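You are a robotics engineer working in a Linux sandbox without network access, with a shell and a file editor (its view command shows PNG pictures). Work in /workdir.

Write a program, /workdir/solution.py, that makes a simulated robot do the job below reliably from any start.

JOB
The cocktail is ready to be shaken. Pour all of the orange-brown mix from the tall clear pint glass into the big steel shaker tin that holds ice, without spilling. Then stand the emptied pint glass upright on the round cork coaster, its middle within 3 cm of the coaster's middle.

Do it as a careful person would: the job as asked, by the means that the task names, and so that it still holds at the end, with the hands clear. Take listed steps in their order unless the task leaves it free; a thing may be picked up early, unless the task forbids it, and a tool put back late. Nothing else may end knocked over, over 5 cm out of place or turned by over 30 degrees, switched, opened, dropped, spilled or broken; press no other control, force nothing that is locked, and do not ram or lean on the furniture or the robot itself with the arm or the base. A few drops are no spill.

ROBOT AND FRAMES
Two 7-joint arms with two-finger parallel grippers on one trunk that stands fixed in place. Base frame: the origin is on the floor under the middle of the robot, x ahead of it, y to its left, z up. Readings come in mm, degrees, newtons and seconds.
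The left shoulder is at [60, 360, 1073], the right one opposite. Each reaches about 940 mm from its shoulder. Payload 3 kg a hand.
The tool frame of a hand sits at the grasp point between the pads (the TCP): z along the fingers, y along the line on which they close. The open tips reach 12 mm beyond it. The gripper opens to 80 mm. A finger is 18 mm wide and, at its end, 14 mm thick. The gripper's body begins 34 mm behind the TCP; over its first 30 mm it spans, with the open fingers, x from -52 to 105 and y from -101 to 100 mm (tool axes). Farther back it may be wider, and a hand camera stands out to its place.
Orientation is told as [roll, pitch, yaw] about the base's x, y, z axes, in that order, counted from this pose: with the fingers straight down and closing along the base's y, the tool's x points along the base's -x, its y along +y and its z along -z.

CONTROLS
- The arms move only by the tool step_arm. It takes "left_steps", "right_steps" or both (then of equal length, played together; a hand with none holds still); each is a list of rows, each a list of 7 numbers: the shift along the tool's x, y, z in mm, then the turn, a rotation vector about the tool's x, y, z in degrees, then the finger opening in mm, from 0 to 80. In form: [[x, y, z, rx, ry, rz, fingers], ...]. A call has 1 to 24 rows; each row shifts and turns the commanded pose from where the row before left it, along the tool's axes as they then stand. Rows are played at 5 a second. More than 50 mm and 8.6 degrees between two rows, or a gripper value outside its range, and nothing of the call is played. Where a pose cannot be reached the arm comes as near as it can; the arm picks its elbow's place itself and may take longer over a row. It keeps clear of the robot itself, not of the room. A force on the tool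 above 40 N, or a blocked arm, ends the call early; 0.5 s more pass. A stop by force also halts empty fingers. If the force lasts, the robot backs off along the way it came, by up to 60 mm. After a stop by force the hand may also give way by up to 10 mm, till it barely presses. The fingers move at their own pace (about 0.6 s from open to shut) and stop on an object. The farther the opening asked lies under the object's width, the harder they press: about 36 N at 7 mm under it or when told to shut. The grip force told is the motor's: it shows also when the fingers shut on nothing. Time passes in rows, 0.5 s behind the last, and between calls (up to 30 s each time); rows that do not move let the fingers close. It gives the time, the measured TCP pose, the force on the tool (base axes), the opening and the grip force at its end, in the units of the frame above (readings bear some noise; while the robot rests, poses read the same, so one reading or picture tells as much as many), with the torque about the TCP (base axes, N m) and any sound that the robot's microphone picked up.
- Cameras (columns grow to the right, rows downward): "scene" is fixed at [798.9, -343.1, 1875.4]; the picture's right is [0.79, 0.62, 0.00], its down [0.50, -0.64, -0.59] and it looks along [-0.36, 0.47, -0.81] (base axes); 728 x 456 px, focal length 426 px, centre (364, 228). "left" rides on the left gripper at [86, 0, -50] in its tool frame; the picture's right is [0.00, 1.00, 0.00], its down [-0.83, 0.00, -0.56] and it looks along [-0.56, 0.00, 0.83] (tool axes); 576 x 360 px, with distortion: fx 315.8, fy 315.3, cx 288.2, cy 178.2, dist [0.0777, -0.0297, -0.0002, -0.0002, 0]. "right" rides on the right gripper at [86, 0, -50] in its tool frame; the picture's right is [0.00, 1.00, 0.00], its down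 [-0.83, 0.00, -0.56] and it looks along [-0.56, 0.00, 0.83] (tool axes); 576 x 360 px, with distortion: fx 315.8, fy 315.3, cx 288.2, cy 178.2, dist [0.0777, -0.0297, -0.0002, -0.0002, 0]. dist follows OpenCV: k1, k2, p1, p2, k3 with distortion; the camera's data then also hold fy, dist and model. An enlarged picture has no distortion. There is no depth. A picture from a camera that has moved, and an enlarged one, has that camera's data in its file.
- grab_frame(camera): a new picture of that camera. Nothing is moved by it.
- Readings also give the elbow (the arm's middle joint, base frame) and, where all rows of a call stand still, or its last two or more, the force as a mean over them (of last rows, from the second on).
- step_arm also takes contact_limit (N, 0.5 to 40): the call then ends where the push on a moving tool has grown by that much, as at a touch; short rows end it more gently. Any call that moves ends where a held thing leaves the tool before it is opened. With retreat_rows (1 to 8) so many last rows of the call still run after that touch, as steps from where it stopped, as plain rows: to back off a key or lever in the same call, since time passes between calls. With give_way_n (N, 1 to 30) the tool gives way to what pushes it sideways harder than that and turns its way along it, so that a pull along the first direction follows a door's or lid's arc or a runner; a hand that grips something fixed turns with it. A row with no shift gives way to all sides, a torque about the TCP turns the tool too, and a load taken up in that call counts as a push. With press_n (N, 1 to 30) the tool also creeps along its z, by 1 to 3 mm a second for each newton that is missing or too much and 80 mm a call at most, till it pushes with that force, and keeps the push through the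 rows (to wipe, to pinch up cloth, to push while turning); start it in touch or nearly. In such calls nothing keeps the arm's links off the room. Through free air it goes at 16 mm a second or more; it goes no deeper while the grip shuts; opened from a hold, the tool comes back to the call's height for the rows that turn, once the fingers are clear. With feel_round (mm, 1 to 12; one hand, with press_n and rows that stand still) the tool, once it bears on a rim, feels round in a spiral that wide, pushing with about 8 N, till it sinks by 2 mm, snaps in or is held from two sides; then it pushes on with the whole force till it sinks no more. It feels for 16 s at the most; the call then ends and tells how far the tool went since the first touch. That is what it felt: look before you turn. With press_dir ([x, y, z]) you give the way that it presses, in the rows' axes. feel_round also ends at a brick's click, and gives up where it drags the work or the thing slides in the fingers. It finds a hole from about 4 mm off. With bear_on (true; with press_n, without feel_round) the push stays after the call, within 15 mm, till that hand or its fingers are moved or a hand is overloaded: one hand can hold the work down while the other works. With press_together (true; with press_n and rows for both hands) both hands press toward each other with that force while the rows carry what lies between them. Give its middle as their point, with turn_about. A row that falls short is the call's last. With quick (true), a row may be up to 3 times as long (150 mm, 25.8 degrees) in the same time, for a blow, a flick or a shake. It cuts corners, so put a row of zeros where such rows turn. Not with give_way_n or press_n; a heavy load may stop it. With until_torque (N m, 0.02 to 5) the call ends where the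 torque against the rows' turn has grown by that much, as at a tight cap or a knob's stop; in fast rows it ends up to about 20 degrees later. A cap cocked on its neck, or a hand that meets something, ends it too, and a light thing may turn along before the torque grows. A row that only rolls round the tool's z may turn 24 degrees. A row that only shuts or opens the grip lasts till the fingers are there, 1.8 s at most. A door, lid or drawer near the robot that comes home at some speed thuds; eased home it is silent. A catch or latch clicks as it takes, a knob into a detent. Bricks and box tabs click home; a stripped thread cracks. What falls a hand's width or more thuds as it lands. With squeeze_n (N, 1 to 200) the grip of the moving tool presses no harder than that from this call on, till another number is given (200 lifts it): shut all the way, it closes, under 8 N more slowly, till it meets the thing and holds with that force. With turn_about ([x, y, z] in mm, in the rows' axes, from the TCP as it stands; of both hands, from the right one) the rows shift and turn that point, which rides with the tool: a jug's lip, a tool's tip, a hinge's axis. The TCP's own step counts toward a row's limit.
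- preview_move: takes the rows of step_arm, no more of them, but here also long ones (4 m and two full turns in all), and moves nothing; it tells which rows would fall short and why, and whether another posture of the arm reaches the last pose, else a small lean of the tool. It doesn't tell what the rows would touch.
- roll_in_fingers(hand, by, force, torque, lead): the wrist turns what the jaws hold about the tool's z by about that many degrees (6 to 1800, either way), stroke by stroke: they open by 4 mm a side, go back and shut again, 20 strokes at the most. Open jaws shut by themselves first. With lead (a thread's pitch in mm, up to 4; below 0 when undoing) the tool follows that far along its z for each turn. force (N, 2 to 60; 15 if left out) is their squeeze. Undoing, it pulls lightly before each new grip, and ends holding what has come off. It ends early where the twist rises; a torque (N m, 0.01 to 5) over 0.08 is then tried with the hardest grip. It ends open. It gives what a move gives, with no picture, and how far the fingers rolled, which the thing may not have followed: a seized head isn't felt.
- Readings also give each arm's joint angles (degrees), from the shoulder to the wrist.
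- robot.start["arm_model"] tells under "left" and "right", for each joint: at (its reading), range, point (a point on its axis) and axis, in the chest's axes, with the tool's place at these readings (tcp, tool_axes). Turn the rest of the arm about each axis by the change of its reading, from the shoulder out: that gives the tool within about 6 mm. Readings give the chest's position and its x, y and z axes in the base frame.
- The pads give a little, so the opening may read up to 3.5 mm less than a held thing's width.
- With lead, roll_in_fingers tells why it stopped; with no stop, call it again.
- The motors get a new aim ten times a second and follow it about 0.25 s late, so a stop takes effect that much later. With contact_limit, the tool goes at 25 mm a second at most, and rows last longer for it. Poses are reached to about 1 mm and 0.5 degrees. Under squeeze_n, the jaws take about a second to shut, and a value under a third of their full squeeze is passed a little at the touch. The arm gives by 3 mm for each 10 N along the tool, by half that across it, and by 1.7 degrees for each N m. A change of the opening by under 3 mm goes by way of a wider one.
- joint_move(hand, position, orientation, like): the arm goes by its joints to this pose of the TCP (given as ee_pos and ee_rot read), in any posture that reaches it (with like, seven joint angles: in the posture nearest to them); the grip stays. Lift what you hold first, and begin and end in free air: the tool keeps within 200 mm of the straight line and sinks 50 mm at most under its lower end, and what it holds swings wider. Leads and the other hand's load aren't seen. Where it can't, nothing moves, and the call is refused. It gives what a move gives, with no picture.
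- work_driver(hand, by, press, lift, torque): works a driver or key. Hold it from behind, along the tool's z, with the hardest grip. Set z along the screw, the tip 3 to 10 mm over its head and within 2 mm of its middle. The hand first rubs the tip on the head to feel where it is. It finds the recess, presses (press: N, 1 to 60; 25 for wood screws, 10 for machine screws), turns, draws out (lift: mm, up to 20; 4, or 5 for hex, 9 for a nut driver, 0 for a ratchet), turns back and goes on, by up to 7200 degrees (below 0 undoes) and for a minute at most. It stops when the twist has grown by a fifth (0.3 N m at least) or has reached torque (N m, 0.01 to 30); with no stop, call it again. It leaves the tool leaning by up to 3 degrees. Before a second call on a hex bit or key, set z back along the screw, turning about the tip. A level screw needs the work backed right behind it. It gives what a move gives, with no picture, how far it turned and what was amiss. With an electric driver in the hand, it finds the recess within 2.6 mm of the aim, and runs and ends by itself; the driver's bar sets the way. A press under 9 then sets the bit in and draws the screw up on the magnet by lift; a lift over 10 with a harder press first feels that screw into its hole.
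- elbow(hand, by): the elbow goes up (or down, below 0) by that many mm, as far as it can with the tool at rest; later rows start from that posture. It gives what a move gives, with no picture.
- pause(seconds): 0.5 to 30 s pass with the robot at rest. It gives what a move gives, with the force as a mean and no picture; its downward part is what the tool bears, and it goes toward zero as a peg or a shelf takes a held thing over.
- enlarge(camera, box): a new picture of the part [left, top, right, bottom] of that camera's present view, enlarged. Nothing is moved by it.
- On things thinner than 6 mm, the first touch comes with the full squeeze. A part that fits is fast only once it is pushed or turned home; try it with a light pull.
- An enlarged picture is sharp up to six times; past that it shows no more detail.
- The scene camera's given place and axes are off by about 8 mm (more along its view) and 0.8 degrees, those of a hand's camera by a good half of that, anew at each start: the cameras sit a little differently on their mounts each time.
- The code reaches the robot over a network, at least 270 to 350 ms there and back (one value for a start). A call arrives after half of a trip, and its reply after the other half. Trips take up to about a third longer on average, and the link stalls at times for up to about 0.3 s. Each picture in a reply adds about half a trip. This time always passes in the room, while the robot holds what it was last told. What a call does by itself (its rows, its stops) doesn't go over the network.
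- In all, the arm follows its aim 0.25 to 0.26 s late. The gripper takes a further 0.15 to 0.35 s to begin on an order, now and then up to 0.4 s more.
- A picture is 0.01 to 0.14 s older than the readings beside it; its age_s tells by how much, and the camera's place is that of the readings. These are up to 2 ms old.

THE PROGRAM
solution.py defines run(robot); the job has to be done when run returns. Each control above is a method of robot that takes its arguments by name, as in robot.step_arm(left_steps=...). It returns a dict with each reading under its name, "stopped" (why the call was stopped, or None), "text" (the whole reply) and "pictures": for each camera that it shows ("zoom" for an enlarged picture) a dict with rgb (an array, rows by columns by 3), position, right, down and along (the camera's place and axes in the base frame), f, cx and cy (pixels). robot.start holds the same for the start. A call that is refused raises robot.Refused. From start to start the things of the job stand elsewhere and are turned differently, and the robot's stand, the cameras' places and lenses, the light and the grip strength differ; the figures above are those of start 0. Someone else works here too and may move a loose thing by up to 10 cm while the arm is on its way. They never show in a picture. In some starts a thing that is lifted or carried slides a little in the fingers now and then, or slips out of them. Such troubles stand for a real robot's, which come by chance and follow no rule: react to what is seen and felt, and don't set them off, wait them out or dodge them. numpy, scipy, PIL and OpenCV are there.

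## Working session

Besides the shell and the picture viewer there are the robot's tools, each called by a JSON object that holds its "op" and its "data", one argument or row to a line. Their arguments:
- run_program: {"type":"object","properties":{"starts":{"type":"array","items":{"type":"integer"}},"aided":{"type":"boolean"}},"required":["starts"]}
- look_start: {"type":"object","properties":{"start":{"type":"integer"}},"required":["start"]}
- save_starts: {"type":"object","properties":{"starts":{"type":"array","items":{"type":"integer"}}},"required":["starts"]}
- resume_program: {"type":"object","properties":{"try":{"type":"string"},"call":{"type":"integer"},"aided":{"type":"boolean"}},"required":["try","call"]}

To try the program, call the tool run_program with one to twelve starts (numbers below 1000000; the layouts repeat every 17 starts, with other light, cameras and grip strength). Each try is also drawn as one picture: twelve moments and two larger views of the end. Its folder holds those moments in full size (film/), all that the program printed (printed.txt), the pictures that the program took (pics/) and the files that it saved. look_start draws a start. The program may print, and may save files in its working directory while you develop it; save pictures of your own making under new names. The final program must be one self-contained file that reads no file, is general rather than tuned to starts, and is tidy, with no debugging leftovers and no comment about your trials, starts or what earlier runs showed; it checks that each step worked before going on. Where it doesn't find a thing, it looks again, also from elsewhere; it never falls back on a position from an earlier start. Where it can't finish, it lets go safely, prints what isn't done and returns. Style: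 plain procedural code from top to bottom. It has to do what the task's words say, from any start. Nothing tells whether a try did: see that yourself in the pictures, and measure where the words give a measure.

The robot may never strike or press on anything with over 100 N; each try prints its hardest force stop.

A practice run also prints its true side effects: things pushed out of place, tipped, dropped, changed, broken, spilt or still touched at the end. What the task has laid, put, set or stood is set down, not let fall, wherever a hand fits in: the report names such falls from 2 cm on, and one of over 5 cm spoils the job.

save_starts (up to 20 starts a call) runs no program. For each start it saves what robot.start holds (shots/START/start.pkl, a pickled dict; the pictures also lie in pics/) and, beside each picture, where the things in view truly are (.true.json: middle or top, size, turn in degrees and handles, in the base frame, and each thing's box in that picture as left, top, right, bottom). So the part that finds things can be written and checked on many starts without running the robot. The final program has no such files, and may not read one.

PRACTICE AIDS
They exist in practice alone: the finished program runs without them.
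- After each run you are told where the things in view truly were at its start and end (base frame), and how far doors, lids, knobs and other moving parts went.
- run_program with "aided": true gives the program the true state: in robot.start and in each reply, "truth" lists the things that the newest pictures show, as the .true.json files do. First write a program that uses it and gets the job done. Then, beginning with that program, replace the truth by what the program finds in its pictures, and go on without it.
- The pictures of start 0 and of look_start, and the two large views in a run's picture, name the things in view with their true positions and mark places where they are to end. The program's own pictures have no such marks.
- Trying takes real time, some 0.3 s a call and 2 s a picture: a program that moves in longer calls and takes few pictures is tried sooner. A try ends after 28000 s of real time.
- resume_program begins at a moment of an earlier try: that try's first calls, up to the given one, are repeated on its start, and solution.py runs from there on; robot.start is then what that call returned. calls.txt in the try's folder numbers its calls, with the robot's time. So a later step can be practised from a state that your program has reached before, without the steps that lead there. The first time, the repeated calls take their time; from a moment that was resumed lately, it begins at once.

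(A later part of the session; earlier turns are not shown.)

View /workdir/dev/m0.png

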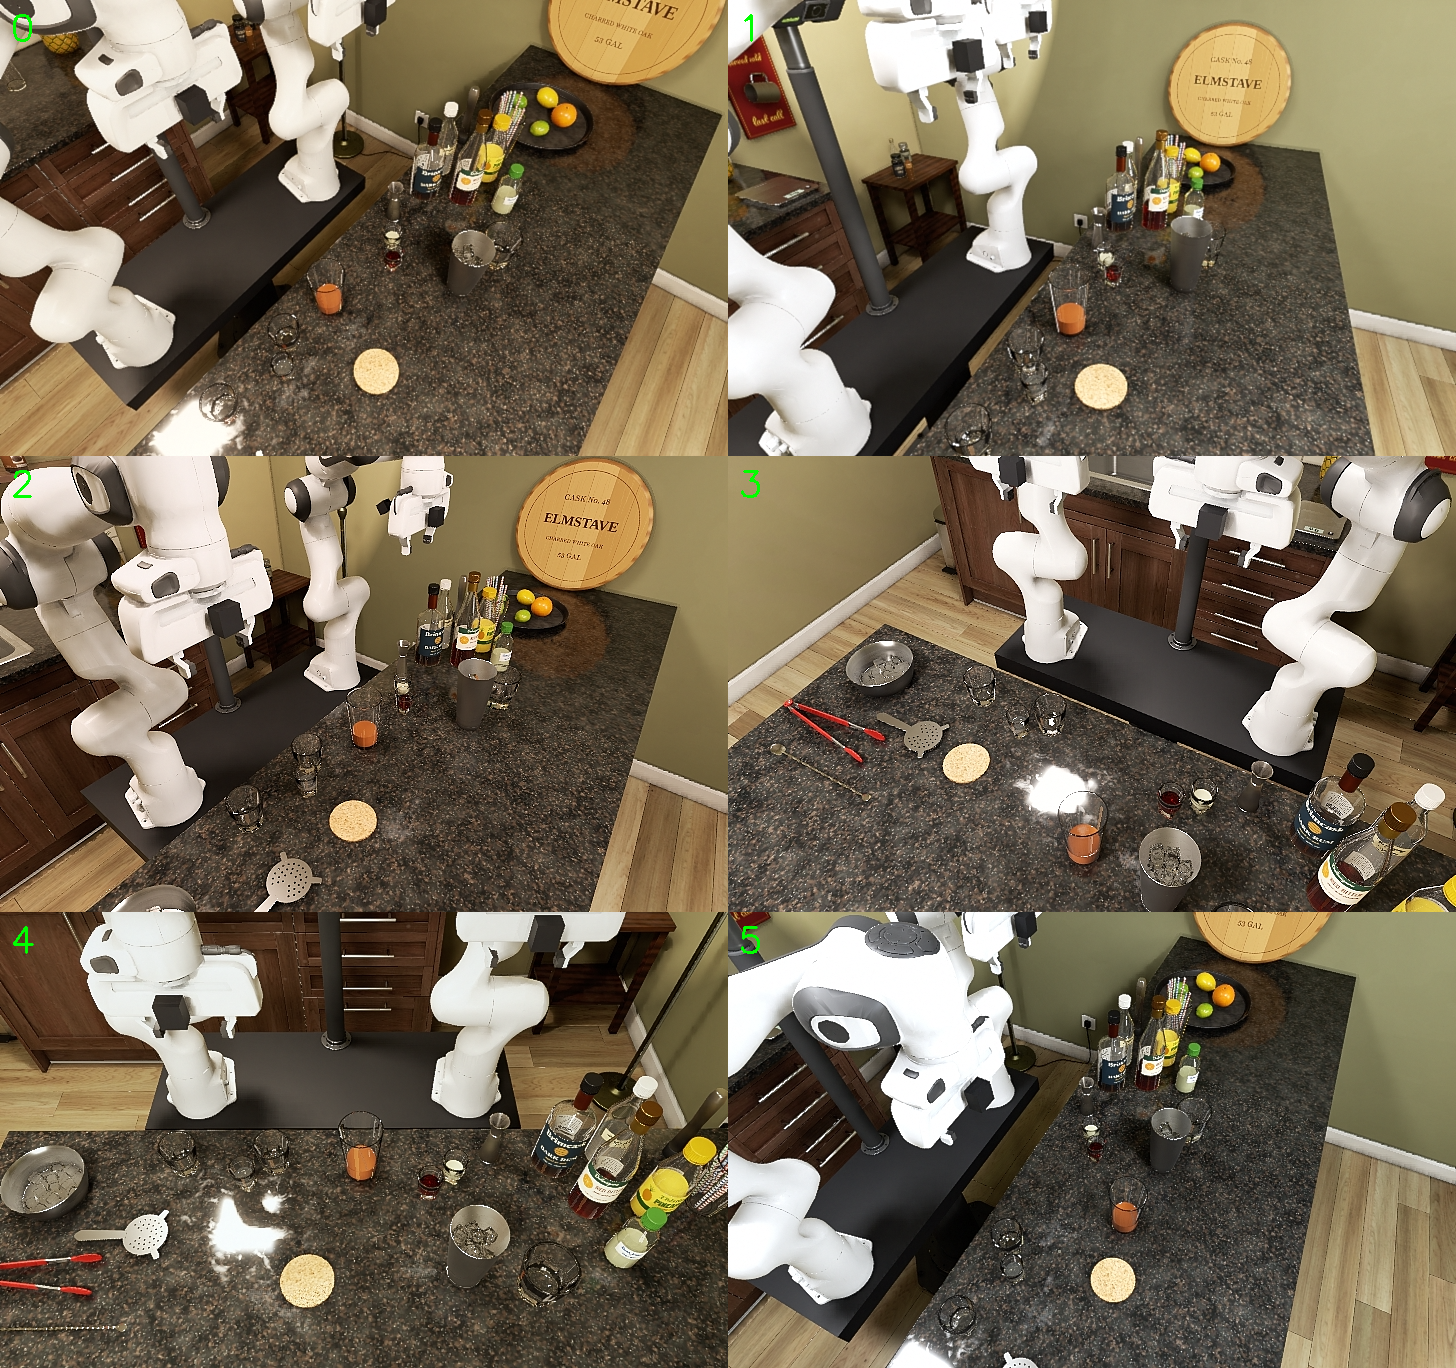

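View /workdir/dev/m1.png

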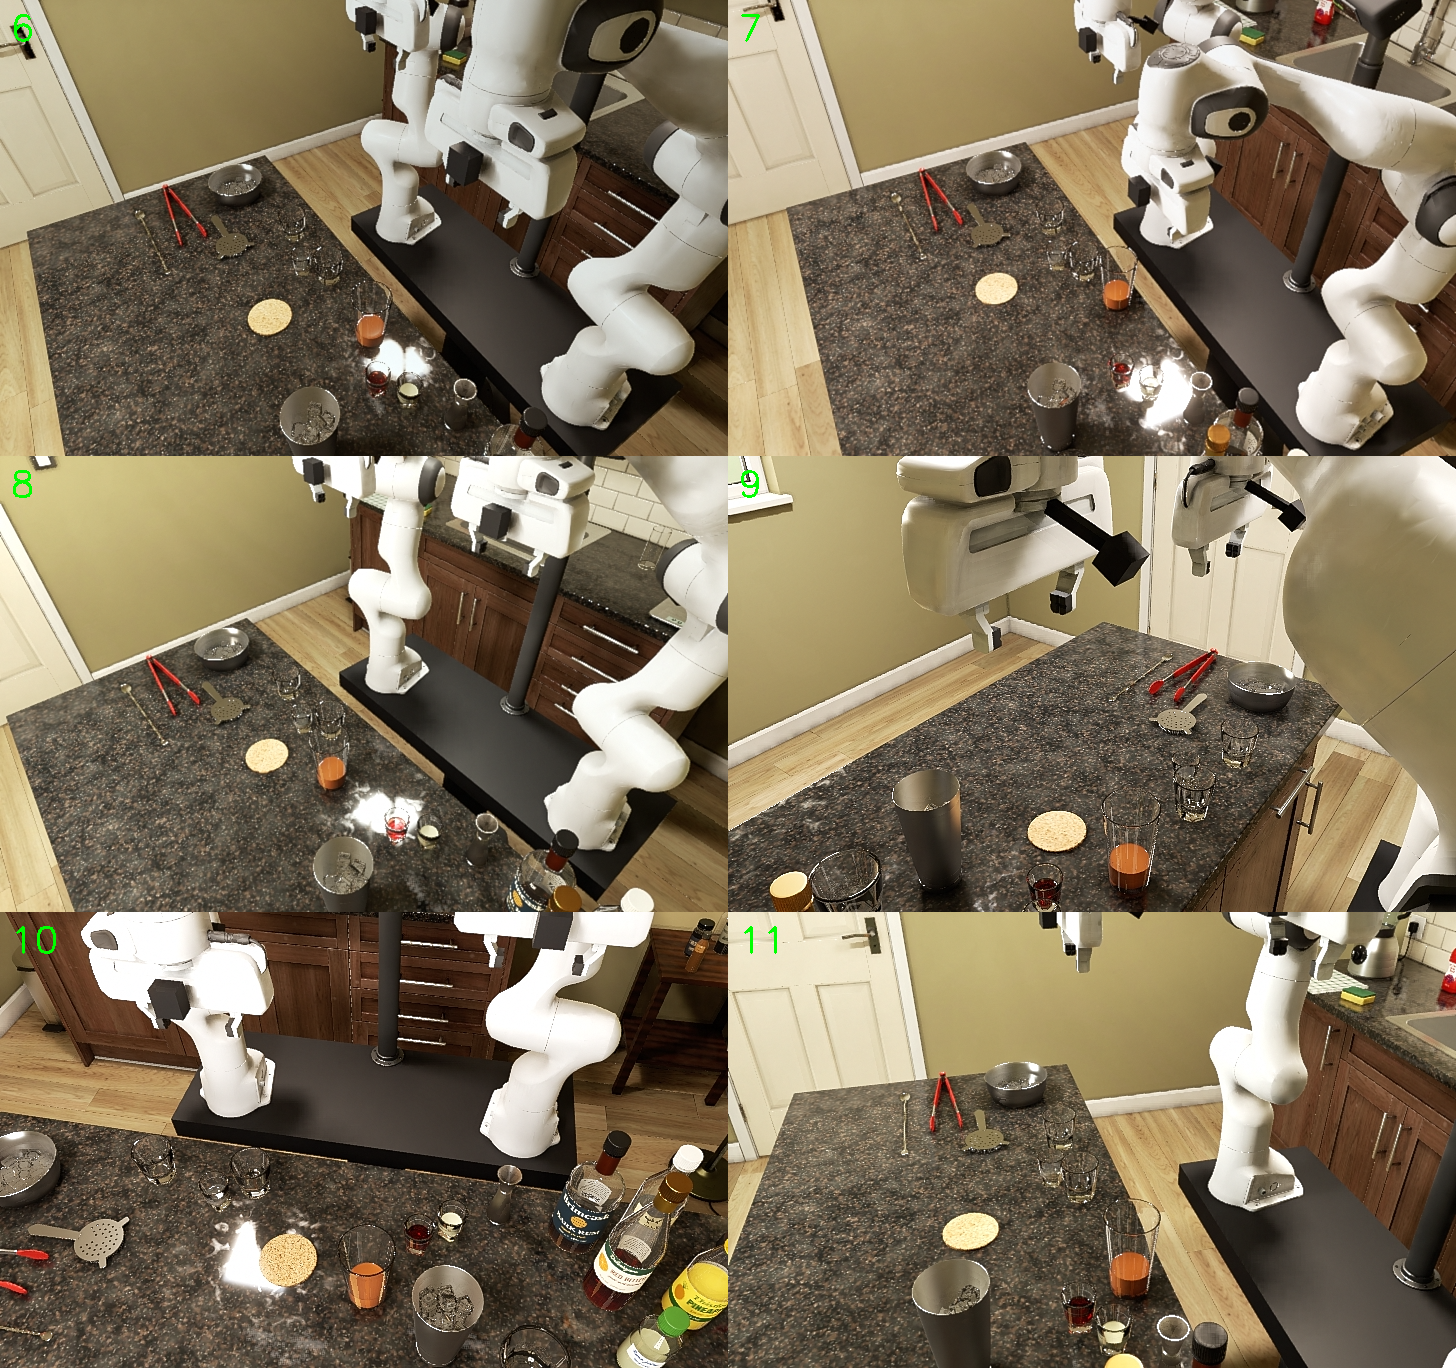

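View /workdir/dev/m2.png

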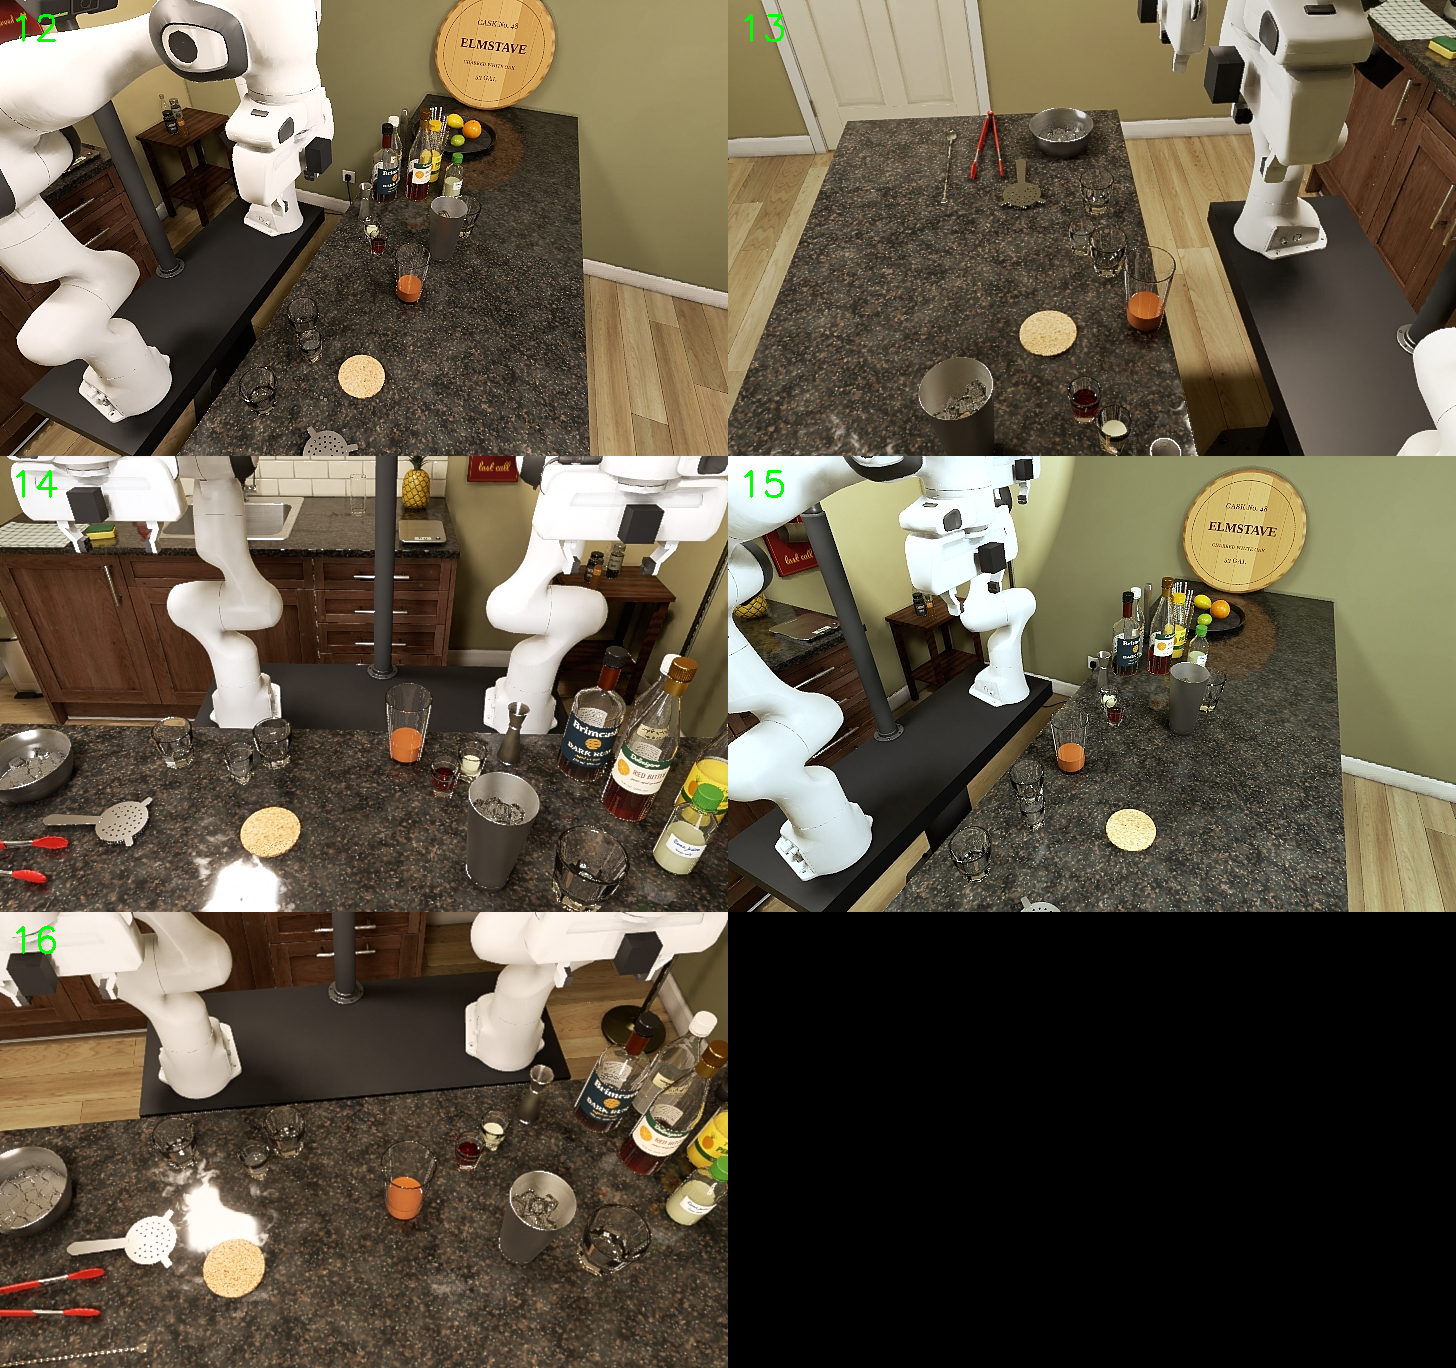

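```bash
cd /workdir; cat > dev/base.py <<'E'
import numpy as np, cv2, pickle, os, sys, time
from scipy.spatial.transform import Rotation as Rot
R0=np.diag([-1.,1.,-1.])
def unit(v):
    v=np.asarray(v,float); return v/np.linalg.norm(v)
def pose(r,h):
    return np.array(r[h+'_ee_pos'],float), Rot.from_euler('xyz',r[h+'_ee_rot'],degrees=True).as_matrix()@R0
def rpy(R):
    return Rot.from_matrix(R@R0).as_euler('xyz',degrees=True).tolist()
def rows_to(p,R,p1,R1,g,step=45,turn=8):
    rv=Rot.from_matrix(R.T@R1).as_rotvec()
    n=max(1,int(np.ceil(max(np.linalg.norm(p1-p)/step,np.degrees(np.linalg.norm(rv))/turn))))
    rows=[];Rc=R
    for i in range(n):
        rows.append([*(Rc.T@(p1-p)/n),*np.degrees(rv/n),g]); Rc=Rc@Rot.from_rotvec(rv/n).as_matrix()
    return [[float(x) for x in r] for r in rows]
def go(robot,r,h,p1,R1,g,step=45,turn=8,**kw):
    p,R=pose(r,h)
    rows=rows_to(p,R,np.array(p1,float),R1,g,step,turn)
    for i in range(0,len(rows),24):
        r=robot.step_arm(**{h+'_steps':rows[i:i+24]},**kw)
        if r['stopped']: print('stopped',r['stopped']); break
    return r
def proj(c,P):
    d=np.asarray(P,float)-c['position']
    z=d@c['along']; x=d@c['right']/z; y=d@c['down']/z
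    if 'dist' in c:
        k=c['dist']; r2=x*x+y*y; s=1+k[0]*r2+k[1]*r2*r2
        x,y=x*s+2*k[2]*x*y+k[3]*(r2+2*x*x),y*s+k[2]*(r2+2*y*y)+2*k[3]*x*y
    return np.stack([c['f']*x+c['cx'],c.get('fy',c['f'])*y+c['cy']],-1)
def side_R(head,pitch):
    a,b=np.radians([head,pitch])
    z=np.array([np.cos(a)*np.cos(b),np.sin(a)*np.cos(b),-np.sin(b)])
    x=np.array([np.cos(a)*np.sin(b),np.sin(a)*np.sin(b),np.cos(b)])
    return np.stack([x,np.cross(z,x),z],1)
def zoom(robot,cam,c,P,size):
    u=proj(c,P); s=size*c['f']/((np.array(P)-c['position'])@c['along'])/2
    H,W=c['rgb'].shape[:2]
    box=[int(max(0,u[0]-s*1.6)),int(max(0,u[1]-s)),int(min(W,u[0]+s*1.6)),int(min(H,u[1]+s))]
    return robot.enlarge(camera=cam,box=box)
E
cat > dev/e1.py <<'E'
def run(robot):
    r=robot.start
    print(os.getcwd(), [k for k in r], r.get('truth'))
    sc=r['pictures']['scene']
    z=zoom(robot,'scene',sc,[399,75,983],220)
    print(z['text']); print({k:(v if k!='rgb' else v.shape) for k,v in z['pictures']['zoom'].items()}, list(z))
    z=zoom(robot,'scene',sc,[625,265,999],240)
    p=np.array([520,0,1300.])
    y=unit(sc['position']-p)
    zz=unit(np.cross(y,[0,1,0]));
    if zz[2]>0: zz=-zz
    R=np.stack([np.cross(y,zz),y,zz],1)
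    r=go(robot,r,'left',[300,450,1480],pose(r,'left')[1],80)
    r=go(robot,r,'right',p,R,80)
    print(r['text'], list(r['pictures']))
    z=zoom(robot,'scene',sc,p-R[:,2]*50,240)
    z=zoom(robot,'scene',sc,p-R[:,2]*20,100)
    pickle.dump((r,z),open('e1a.pkl','wb'))
    R2=np.stack([y,np.cross(zz,y),zz],1)
    r=go(robot,r,'right',p,R2,80)
    print(r['text'])
    z=zoom(robot,'scene',sc,p-R[:,2]*50,240)
    pickle.dump((r,z),open('e1b.pkl','wb'))
E
cat dev/base.py dev/e1.py > solution.py
```

```text
(no output)
```

{"op": "run_program", "data": {
  "starts": [4],
  "aided": true
}}

```text
start 4: the program ran to its end; ended at 12 s after 8 calls; force stops 0; side effects: none; picture: runs/002_start4/film.png
truly, at the start (base frame, mm): pint mixing glass middle [399.0, 75.0, 983.0], turned -43.0 degrees; steel shaker tin middle [625.0, 265.0, 999.0], turned 90.0 degrees; coaster middle [639.0, -24.0, 913.0], turned 137.0 degrees; bottle cap middle [380.0, 478.0, 1163.0], turned 68.0 degrees; bottle cap middle [480.0, 528.0, 1206.0], turned 60.0 degrees; bottle cap middle [365.0, 588.0, 1136.0], turned 75.0 degrees; syrup shot glass middle [431.0, -161.0, 943.0], turned 62.0 degrees; small rocks glass middle [384.0, -106.0, 949.0], turned 102.0 degrees; ice cube middle [617.0, 270.0, 1049.0], turned 173.0 degrees; ice cube middle [597.0, 265.0, 1034.0], turned -155.0 degrees; ice cube middle [607.0, 242.0, 1040.0], turned -134.0 degrees; ice cube middle [609.0, 291.0, 1034.0], turned 122.0 degrees; tall dark rum bottle middle [380.0, 478.0, 1040.0], turned 68.0 degrees
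truly, at the end (base frame, mm): pint mixing glass middle [399.0, 75.0, 983.0], turned -43.0 degrees; steel shaker tin middle [625.0, 265.0, 999.0], turned 90.0 degrees; coaster middle [639.0, -24.0, 913.0], turned 137.0 degrees; bottle cap middle [380.0, 478.0, 1163.0], turned 68.0 degrees; bottle cap middle [480.0, 528.0, 1206.0], turned 60.0 degrees; ice cube middle [607.0, 242.0, 1040.0], turned -134.0 degrees; bottle cap middle [365.0, 588.0, 1136.0], turned 75.0 degrees; ice cube middle [617.0, 270.0, 1049.0], turned 173.0 degrees; ice cube middle [609.0, 243.0, 1018.0], turned -45.0 degrees; ice cube middle [597.0, 265.0, 1034.0], turned -155.0 degrees; ice cube middle [631.0, 269.0, 1029.0], turned 40.0 degrees; ice cube middle [639.0, 243.0, 1008.0], turned -48.0 degrees; small rocks glass middle [384.0, -106.0, 949.0], turned 102.0 degrees; ice cube middle [609.0, 291.0, 1034.0], turned 122.0 degrees; syrup shot glass middle [431.0, -161.0, 943.0], turned 62.0 degrees; ice cube middle [625.0, 264.0, 1007.0], turned 43.0 degrees
ot_top_z': [1022.0, 1046.0]}, {'name': 'ice cube', 'centre': [607.0, 242.0, 1040.0], 'size': [22.0, 22.0, 22.0], 'yaw': -134.0, 'tilt': 89, 'foot_top_z': [1027.0, 1053.0]}, {'name': 'ice cube', 'centre': [609.0, 291.0, 1034.0], 'size': [22.0, 22.0, 22.0], 'yaw': 122.0, 'tilt': 6, 'foot_top_z': [1022.0, 1047.0]}, {'name': 'tall dark rum bottle', 'centre': [380.0, 478.0, 1040.0], 'size': [84.0, 84.0, 260.0], 'yaw': 68.0, 'tilt': 0, 'foot_top_z': [910.0, 1170.0]}]
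4.11 times; it has an f, cx and cy of its own
{'position': array([ 995.9,   87.8, 1860. ]), 'right': array([0.0023, 1.    , 0.    ]), 'down': array([ 0.8101, -0.0018, -0.5863]), 'along': array([-0.5863,  0.0013, -0.8101]), 'f': 2196.9, 'cx': 394.8, 'cy': 166.3, 'age_s': 0.072, 'rgb': (456, 728, 3)} ['stopped', 'text', '4.11 times; it has an f, cx and cy of its own', 'truth', 'pictures']
time_s: 7.5
left_ee_pos: [301.4, 448.2, 1480.3]
left_ee_rot: [0.0, 0.0, 0.0]
left_force: [0.3, -0.6, -0.7]
left_torque: [0.02, 0.03, 0.01]
left_finger_gap: 79.9
left_gripper_force: 0.1
left_joint angles: [1.6, -30.7, -9.7, 82.1, -6.3, 128.1, -10.6]
left_elbow: [-31.7, 375.3, 1386.9]
right_ee_pos: [518.5, -1.3, 1300.3]
right_ee_rot: [49.3, -5.1, -85.3]
right_force: [-0.3, 0.5, 0.3]
right_torque: [-0.04, 0.05, -0.01]
right_finger_gap: 80.1
right_gripper_force: 0.0
right_joint angles: [-28.1, -35.0, 58.4, 118.5, 3.7, 38.0, 117.8]
right_elbow: [-33.9, -228.3, 1355.2]
right joints allow a turn about the tool's z of: [30.0, -350.0]
chest position: [0.1, 0.1, 1073.1]
chest axes: [[1.0, 0.0, 0.0], [0.0, 1.0, -0.0001], [0.0, 0.0001, 1.0]] []
time_s: 11.4
left_ee_pos: [301.3, 448.0, 1480.4]
left_ee_rot: [0.0, 0.0, 0.0]
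left_force: [0.0, -0.8, 0.0]
left_torque: [-0.02, 0.02, -0.02]
left_finger_gap: 79.9
left_gripper_force: 0.0
left_joint angles: [1.6, -30.7, -9.7, 82.1, -6.3, 128.1, -10.6]
left_elbow: [-31.7, 375.3, 1386.9]
right_ee_pos: [519.4, 0.7, 1299.6]
right_ee_rot: [44.2, 25.6, -114.0]
right_force: [-0.5, 0.2, -0.1]
right_torque: [0.01, -0.01, 0.01]
right_finger_gap: 80.1
right_gripper_force: 0.0
right_joint angles: [-75.0, -98.1, 45.1, 111.9, 85.4, 85.1, 118.9]
right_elbow: [30.3, -32.3, 1085.6]
right hand out of reach, approached as far as the arm can: row 6 (row 6: joint 2, 7 at its end (1 is at the shoulder); short by 0.0 mm and 4.0 degrees)
right joints allow a turn about the tool's z of: [0.0, -330.0]
chest position: [-0.0, -0.1, 1073.1]
chest axes: [[1.0, 0.0, 0.0001], [0.0, 1.0, 0.0001], [-0.0001, -0.0001, 1.0]]
```

```bash
cd /workdir; ls -R runs/002_start4; head -c 300 runs/002_start4/printed.txt; cat runs/002_start4/calls.txt; cd runs/002_start4/pics; python3 -c "
import cv2,glob,numpy as np
f=sorted(glob.glob('*zoom*.png'));print(f)
ims=[cv2.resize(cv2.imread(x),(728,456)) for x in f]
while len(ims)<6: ims.append(ims[0]*0)
cv2.imwrite('/workdir/dev/v.png',np.vstack([np.hstack(ims[i:i+2]) for i in (0,2,4)]))"
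```

```text
runs/002_start4:
calls.txt
e1a.pkl
e1b.pkl
film
film.png
pics
printed.txt
solution.py

runs/002_start4/film:
00_0s.png
01_0s.png
02_0s.png
03_8s.png
04_8s.png
05_8s.png
06_8s.png
07_8s.png
08_8s.png
09_12s.png
10_12s.png
11_12s.png

runs/002_start4/pics:
000_left.json
000_left.png
000_right.json
000_right.png
000_scene.json
000_scene.png
001_zoom.json
001_zoom.png
002_zoom.json
002_zoom.png
006_zoom.json
006_zoom.png
007_zoom.json
007_zoom.png
009_zoom.json
009_zoom.png
/workdir/runs/002_start4 ['stopped', 'text', 'time_s', 'left_ee_pos', 'left_ee_rot', 'left_force', 'left_torque', 'left_finger_gap', 'left_gripper_force', 'left_joint angles', 'left_elbow', 'right_ee_pos', 'right_ee_rot', 'right_force', 'right_torque', 'right_finger_gap', 'right_gripper_force', 'rig1 0.3 s enlarge
2 0.8 s enlarge
3 3.4 s step_arm
4 7.5 s step_arm
5 7.8 s enlarge
6 8.4 s enlarge
7 11.4 s step_arm
8 11.8 s enlarge
['001_zoom.png', '002_zoom.png', '006_zoom.png', '007_zoom.png', '009_zoom.png']
```

View /workdir/dev/v.png

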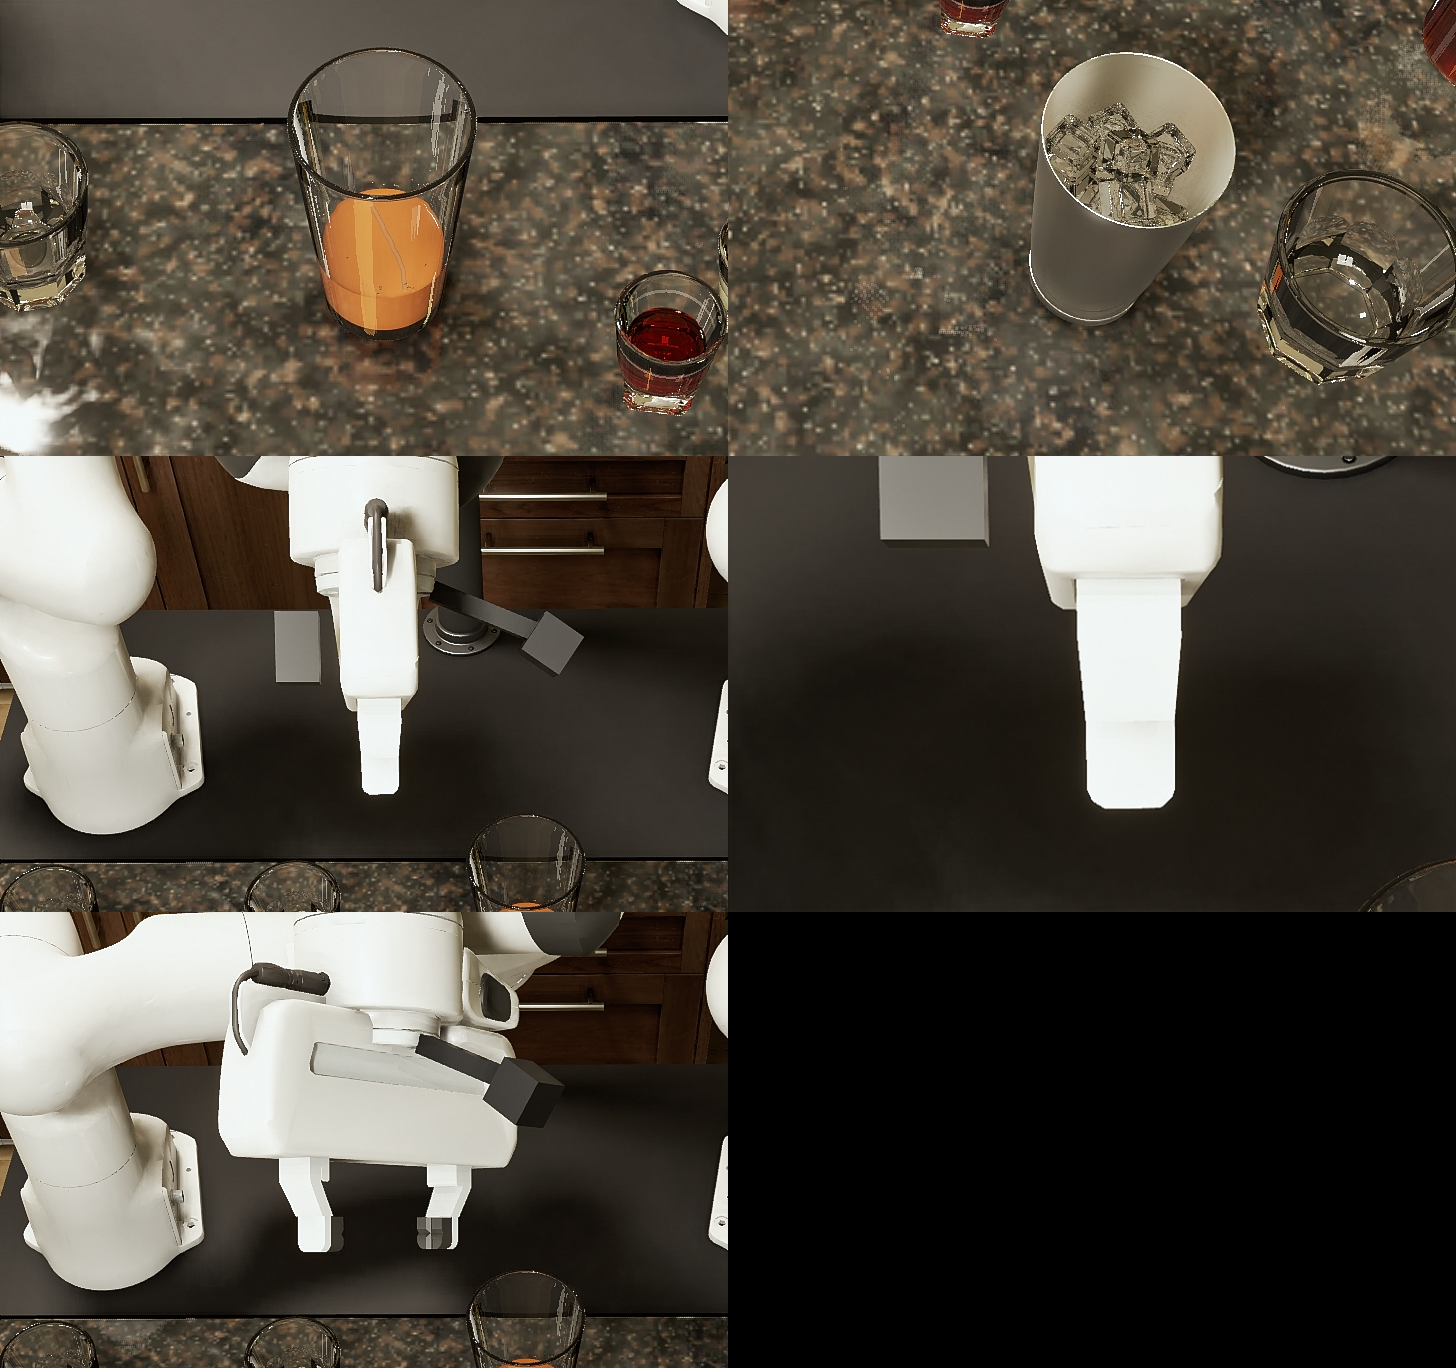

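```bash
cd /workdir; cat > dev/meas.py <<'E'
exec(open('dev/base.py').read())
r,z=pickle.load(open('runs/002_start4/e1a.pkl','rb'))
import json
p,R=pose(r,'right')
c={k:np.array(v) for k,v in json.load(open('runs/002_start4/pics/006_zoom.json')).items()}
def back(u,v,y=0):
    d=c['along']+c['right']*(u-c['cx'])/c['f']+c['down']*(v-c['cy'])/c['f']
    o=R.T@(c['position']-p); d=R.T@d
    return (o+d*(y-o[1])/d[1]).round(1)
for n,(u,v,y) in dict(tipL=(362,794-456,54),tipR=(399,794-456,54),boxTL=(275,611-456,16),boxBR=(320,682-456,16),boxBL=(275,682-456,16),camA=(546,612-456,11),camB=(584,638-456,11),camC=(557,674-456,11),camD=(521,649-456,11),palmR=(417,697-456,100),palmL=(346,697-456,100),stick0=(432,590-456,0),l7L=(290,558-456,0),l7R=(459,558-456,0)).items(): print(n,back(u,v,y))
im=cv2.imread('runs/002_start4/pics/006_zoom.png')
cv2.imwrite('dev/v.png',cv2.resize(im[:400,200:620],None,fx=2.5,fy=2.5))
E
python3 dev/meas.py; pip list 2>/dev/null; which gcc g++ cc
```

```text
tipL [-0.9 54.   7.6]
tipR [17.2 54.   7.7]
boxTL [-43.4  16.  -85.3]
boxBR [-21.4  16.  -49.5]
boxBL [-44.2  16.  -49.5]
camA [ 96.5  11.  -86.6]
camB [116.7  11.  -73.2]
camC [102.2  11.  -54.3]
camD [ 83.2  11.  -67.3]
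palmR [ 24.9 100.  -37.1]
palmL [ -7.4 100.  -37. ]
stick0 [ 37.4   0.  -98.8]
l7L [ -36.1    0.  -114.5]
l7R [  51.8    0.  -115.6]which: no gcc in (/usr/local/sbin:/usr/local/bin:/usr/sbin:/usr/bin:/sbin:/bin)
which: no g++ in (/usr/local/sbin:/usr/local/bin:/usr/sbin:/usr/bin:/sbin:/bin)
which: no cc in (/usr/local/sbin:/usr/local/bin:/usr/sbin:/usr/bin:/sbin:/bin)
```

View /workdir/dev/v.png

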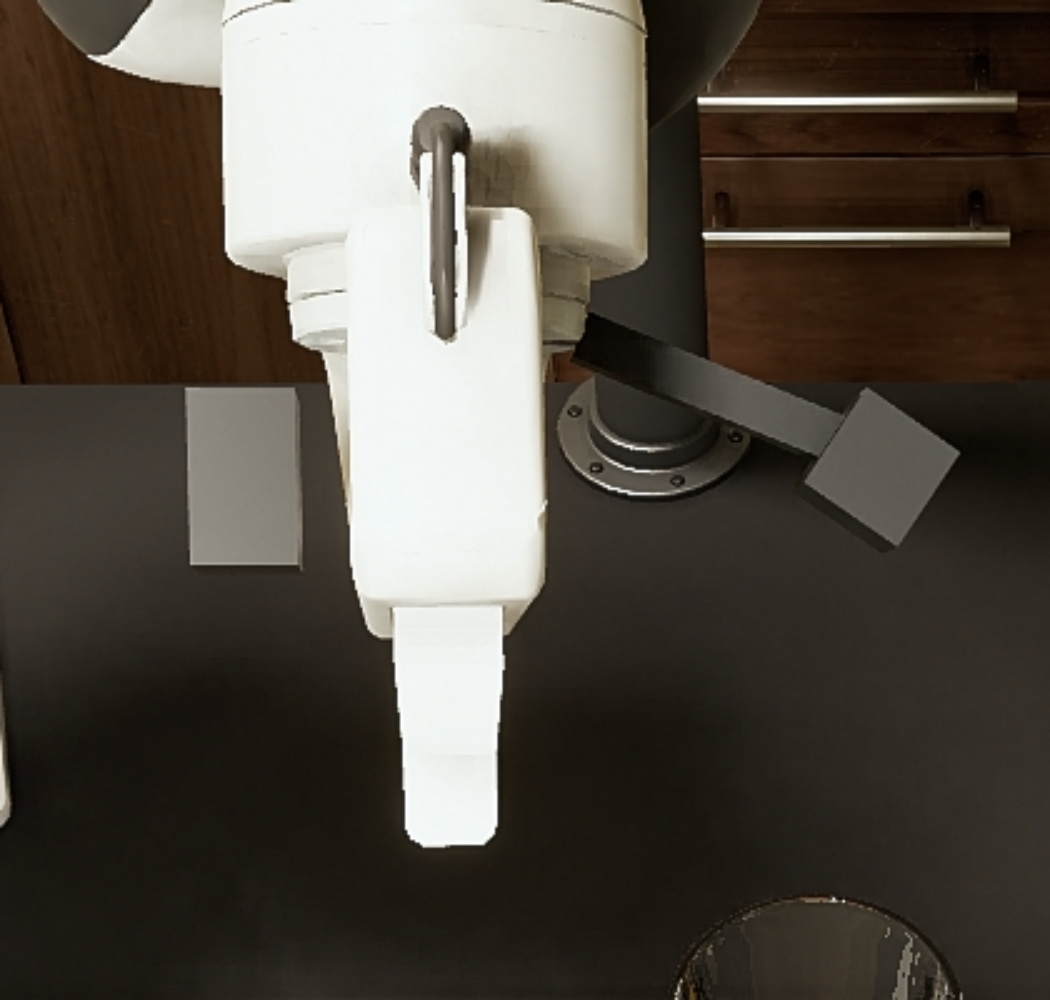

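```bash
cd /workdir; cat > dev/kin.py <<'E'
exec(open('/workdir/dev/base.py').read())
def rod(a,t):
    K=np.array([[0,-a[2],a[1]],[a[2],0,-a[0]],[-a[1],a[0],0]])
    return np.eye(3)+np.sin(t)*K+(1-np.cos(t))*K@K
class Arm:
    def __init__(s,start,h):
        m=start['arm_model'][h]; s.h=h
        s.at=np.array(m['at']); s.rng=np.array(m['range']); s.P=np.array(m['point'])+[0,0,1073]; s.A=np.array([unit(a) for a in m['axis']])
        s.tcp=np.array(m['tcp'])+[0,0,1073]; s.R=Rot.from_matrix(np.array(m['tool_axes']).T).as_matrix()
        P,A=s.P,s.A
        sg=1 if h=='right' else -1
        f=unit(A[4])*sg; w=P[5]; y5=A[5]*1.0
        s.y5=y5
        tz=s.R[:,2]; off=unit((P[6]-w)-tz*((P[6]-w)@tz))
        S=[(3,P[3],65),(4,w-f*290,62),(4,w-f*220,60),(4,w-f*170+y5*45,50),(4,w-f*100+y5*85,32),(4,w+y5*55,55),(4,w+y5*80,52),(5,w,55),(5,w+off*88-tz*10,52),(5,w+off*88+tz*25,50)]
        for t,r in [((0,0,-135),46),((-45,-45*sg,-125),28),((-41,0,-55),16),((88,0,-65),20)]+[((0,y,z),20) for y in(-82,-40,0,40,82) for z in (-54,-95)]:
            S.append((6,s.tcp+s.R@np.array(t,float),r))
        s.S=S
    def fk(s,q,full=False):
        R=np.eye(3);t=np.zeros(3);T=[];ax=[];pt=[]
        for i in range(7):
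            ax.append(R@s.A[i]);pt.append(R@s.P[i]+t)
            Ri=rod(s.A[i],np.radians(q[i]-s.at[i]))
            t=R@(s.P[i]-Ri@s.P[i])+t;R=R@Ri;T.append((R,t))
        p=R@s.tcp+t;Rt=R@s.R
        if full: return p,Rt,np.array(ax),np.array(pt),T
        return p,Rt
    def spheres(s,q):
        T=s.fk(q,True)[4]
        return np.array([[*(T[i][0]@c+T[i][1]),r] for i,c,r in s.S])
    def ik(s,p1,R1,q,it=60):
        q=np.array(q,float)
        for k in range(it):
            p,R,ax,pt,_=s.fk(q,True)
            e=np.r_[(p1-p)/300,Rot.from_matrix(R1@R.T).as_rotvec()]
            if np.linalg.norm(e)<1e-3: return q,True
            J=np.r_[np.cross(ax,p-pt).T/300,ax.T]
            for _ in range(3):
                dq=np.degrees(J.T@np.linalg.solve(J@J.T+1e-3*np.eye(6),e))
                bad=((q<=s.rng[:,0])&(dq<0))|((q>=s.rng[:,1])&(dq>0))
                if not bad.any(): break
                J[:,bad]=0
            dq*=min(1,25/(abs(dq).max()+1e-9))
            q=np.clip(q+dq,s.rng[:,0],s.rng[:,1])
        return q,False
    def margin(s,q): return np.minimum(q-s.rng[:,0],s.rng[:,1]-q).min()
E
cat > dev/k1.py <<'E'
exec(open('/workdir/dev/kin.py').read())
np.set_printoptions(linewidth=200,suppress=True,precision=0)
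st=pickle.load(open('shots/0/start.pkl','rb'))
A=Arm(st,'right')
r,z=pickle.load(open('runs/002_start4/e1b.pkl','rb'))
print(A.fk(r['right_joint angles'])[0],r['right_ee_pos'])
rng=np.random.default_rng(0)
for g in [(380,40),(450,-20),(520,0),(650,60)]:
  for head in (-20,0,20,40,60,80,100):
    sols=[]
    for k in range(40):
        q,ok=A.ik(np.array([*g,972.]),side_R(head,15),rng.uniform(A.rng[:,0],A.rng[:,1]),40)
        if ok:
            S=A.spheres(q); m=S[:8,0]+S[:8,3]>290
            lo=(S[:8,2]-S[:8,3])[m].min(initial=2000)-910
            sols.append((min(A.margin(q),30)+min(lo,100)*.3,lo,A.margin(q),q,S[0,:3]))
    sols.sort(key=lambda x:-x[0])
    for s in sols[:2]: print(g,head,len(sols),'low %.0f marg %.0f'%s[1:3],s[3],s[4])
E
time python3 dev/k1.py
```

```text
[ 520.    1. 1299.] [519.4, 0.7, 1299.6]
(380, 40) -20 20 low 1090 marg 40 [-49. -24. 118. 134. -66.  61. -40.] [   5. -187. 1345.]
(380, 40) -20 20 low 288 marg 41 [ 10.  28.  66. 133. -93. 101. -34.] [ 221. -254. 1336.]
(380, 40) 0 29 low 1090 marg 30 [  82.    5.  -13.  144. -100.   65.  -32.] [  94. -257. 1381.]
(380, 40) 0 29 low 1090 marg 30 [ 95.   5. -27. 144. -99.  64. -32.] [  88. -255. 1381.]
(380, 40) 20 22 low 109 marg 24 [   5.   -1.   56.  150. -127.   53.  -24.] [  91. -288. 1390.]
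(380, 40) 20 22 low 108 marg 24 [  68.   -1.   -7.  150. -127.   54.  -25.] [  97. -292. 1390.]
(380, 40) 40 9 low 135 marg 4 [  30.   -4.   25.  152. -160.   44.   -9.] [  90. -303. 1393.]
(380, 40) 40 9 low 96 marg 4 [ -47.   22.   98.  154. -160.   52.  -31.] [ 192. -382. 1371.]
(380, 40) 60 3 low 134 marg 0 [-29. -23.  82. 153. 164.  50.  31.] [   3. -234. 1369.]
(380, 40) 60 3 low 127 marg 0 [149.  31. -94. 154. 164.  52.  39.] [ -35. -207. 1346.]
(380, 40) 80 12 low 139 marg 29 [132. -39. -90. 145. 133.  25.  -6.] [ 254. -452. 1319.]
(380, 40) 80 12 low 122 marg 26 [-47.  48.  89. 143. 138.  19. -17.] [ 281. -479. 1282.]
(380, 40) 100 20 low 136 marg 30 [133. -38. -94. 144.  88.  31.  28.] [ 255. -449. 1320.]
(380, 40) 100 20 low 133 marg 29 [ 31.   4.   4. 145. 104.  64.  32.] [ 145. -302. 1383.]
(450, -20) -20 16 low 101 marg 36 [ 43.   9.  18. 138. -91.  75. -34.] [ 137. -254. 1372.]
(450, -20) -20 16 low 123 marg 34 [-43. -43.  99. 140. -63.  37. -43.] [ -46. -148. 1297.]
(450, -20) 0 27 low 103 marg 28 [ -63.   -5.  118.  146. -112.   56.  -28.] [  96. -269. 1385.]
(450, -20) 0 27 low 102 marg 28 [ -67.   -4.  121.  146. -112.   56.  -28.] [  99. -271. 1385.]
(450, -20) 20 19 low 124 marg 21 [ -16.   -4.   64.  150. -143.   46.  -16.] [  96. -293. 1391.]
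(450, -20) 20 19 low 124 marg 21 [ -15.   -4.   63.  150. -143.   46.  -16.] [  97. -294. 1391.]
(450, -20) 60 24 low 142 marg 17 [ 69.  -2. -34. 150. 147.  47.  16.] [ 123. -324. 1392.]
(450, -20) 60 24 low 143 marg 17 [ 86.  -3. -51. 150. 147.  46.  15.] [ 126. -329. 1391.]
(450, -20) 80 22 low 135 marg 27 [ 42.   2. -14. 147. 117.  58.  29.] [ 139. -315. 1387.]
(450, -20) 80 22 low 123 marg 24 [117.  33. -89. 150. 128.  84.  43.] [  56. -166. 1336.]
(450, -20) 100 13 low 115 marg 31 [-77. -65.  93. 143. 130. 124.  51.] [  75.  -60. 1200.]
(450, -20) 100 13 low 131 marg 35 [ -6.   9.  29. 139.  90.  67.  34.] [ 185. -333. 1373.]
(520, 0) -20 17 low 84 marg 46 [ 65.  16. -11. 128. -92.  66. -37.] [ 146. -216. 1354.]
(520, 0) -20 17 low 83 marg 46 [ 29.  18.  26. 128. -98.  75. -38.] [ 187. -247. 1352.]
(520, 0) 0 25 low 103 marg 39 [  86.   13.  -38.  135. -116.   49.  -28.] [ 121. -230. 1366.]
(520, 0) 0 25 low 112 marg 40 [ -70.  -23.  116.  134. -112.   39.  -23.] [  76. -188. 1350.]
(520, 0) 20 20 low 117 marg 16 [  22.    8.   20.  139. -148.   45.  -20.] [ 159. -289. 1376.]
(520, 0) 20 20 low 136 marg 15 [  96.   13.  -54.  137. -149.   39.   -8.] [ 113. -236. 1370.]
(520, 0) 60 19 low 143 marg 22 [-12.  11.  45. 137. 142.  41.  15.] [ 187. -327. 1372.]
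(520, 0) 60 19 low 144 marg 22 [-21.  13.  54. 137. 142.  40.  12.] [ 196. -340. 1369.]
(520, 0) 80 26 low 123 marg 37 [ 94.  29. -71. 137. 124.  79.  43.] [ 124. -176. 1335.]
(520, 0) 80 26 low 137 marg 41 [-36.  26.  66. 133. 105.  38.  26.] [ 240. -398. 1343.]
(520, 0) 100 15 low 126 marg 48 [ 70.  27. -53. 126. 102.  89.  40.] [ 186. -205. 1331.]
(520, 0) 100 15 low 127 marg 48 [  8.  18.  14. 126.  87.  68.  38.] [ 229. -315. 1349.]
(650, 60) -20 13 low 64 marg 64 [ 60.  35. -16. 100. -89.  57. -48.] [ 202. -158. 1287.]
(650, 60) -20 13 low 63 marg 65 [ 48.  34.  -1. 100. -94.  63. -48.] [ 225. -180. 1290.]
(650, 60) 0 23 low 105 marg 44 [ -90.  -47.  120.  105. -102.   19.  -26.] [ 132. -101. 1259.]
(650, 60) 0 23 low 104 marg 40 [ -92.  -44.  124.  105. -103.   22.  -27.] [ 138. -109. 1267.]
(650, 60) 20 21 low 103 marg 15 [  24.   27.   14.  110. -149.   36.  -28.] [ 248. -254. 1318.]
(650, 60) 20 21 low 140 marg 13 [-113.  -31.  147.  107. -151.   27.   -6.] [ 188. -171. 1307.]
(650, 60) 60 24 low 129 marg 28 [ 49.  28. -19. 110. 136.  44.  37.] [ 222. -214. 1316.]
(650, 60) 60 24 low 123 marg 25 [-24.  57.  69.  99. 139.   8. -17.] [ 350. -403. 1217.]
(650, 60) 80 15 low 118 marg 48 [ 52.  34. -29. 107. 116.  65.  48.] [ 237. -201. 1297.]
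(650, 60) 80 15 low 110 marg 37 [ 72.  45. -55. 108. 127.  78.  54.] [ 203. -136. 1263.]
(650, 60) 100 14 low 113 marg 54 [ 53.  45. -40.  95. 106.  89.  52.] [ 265. -179. 1252.]
(650, 60) 100 14 low 103 marg 34 [-110.  -64.  112.   97.  130.  107.   60.] [ 233. -106. 1183.]
real	0m34.964s
user	0m34.292s
sys	0m0.289s
```

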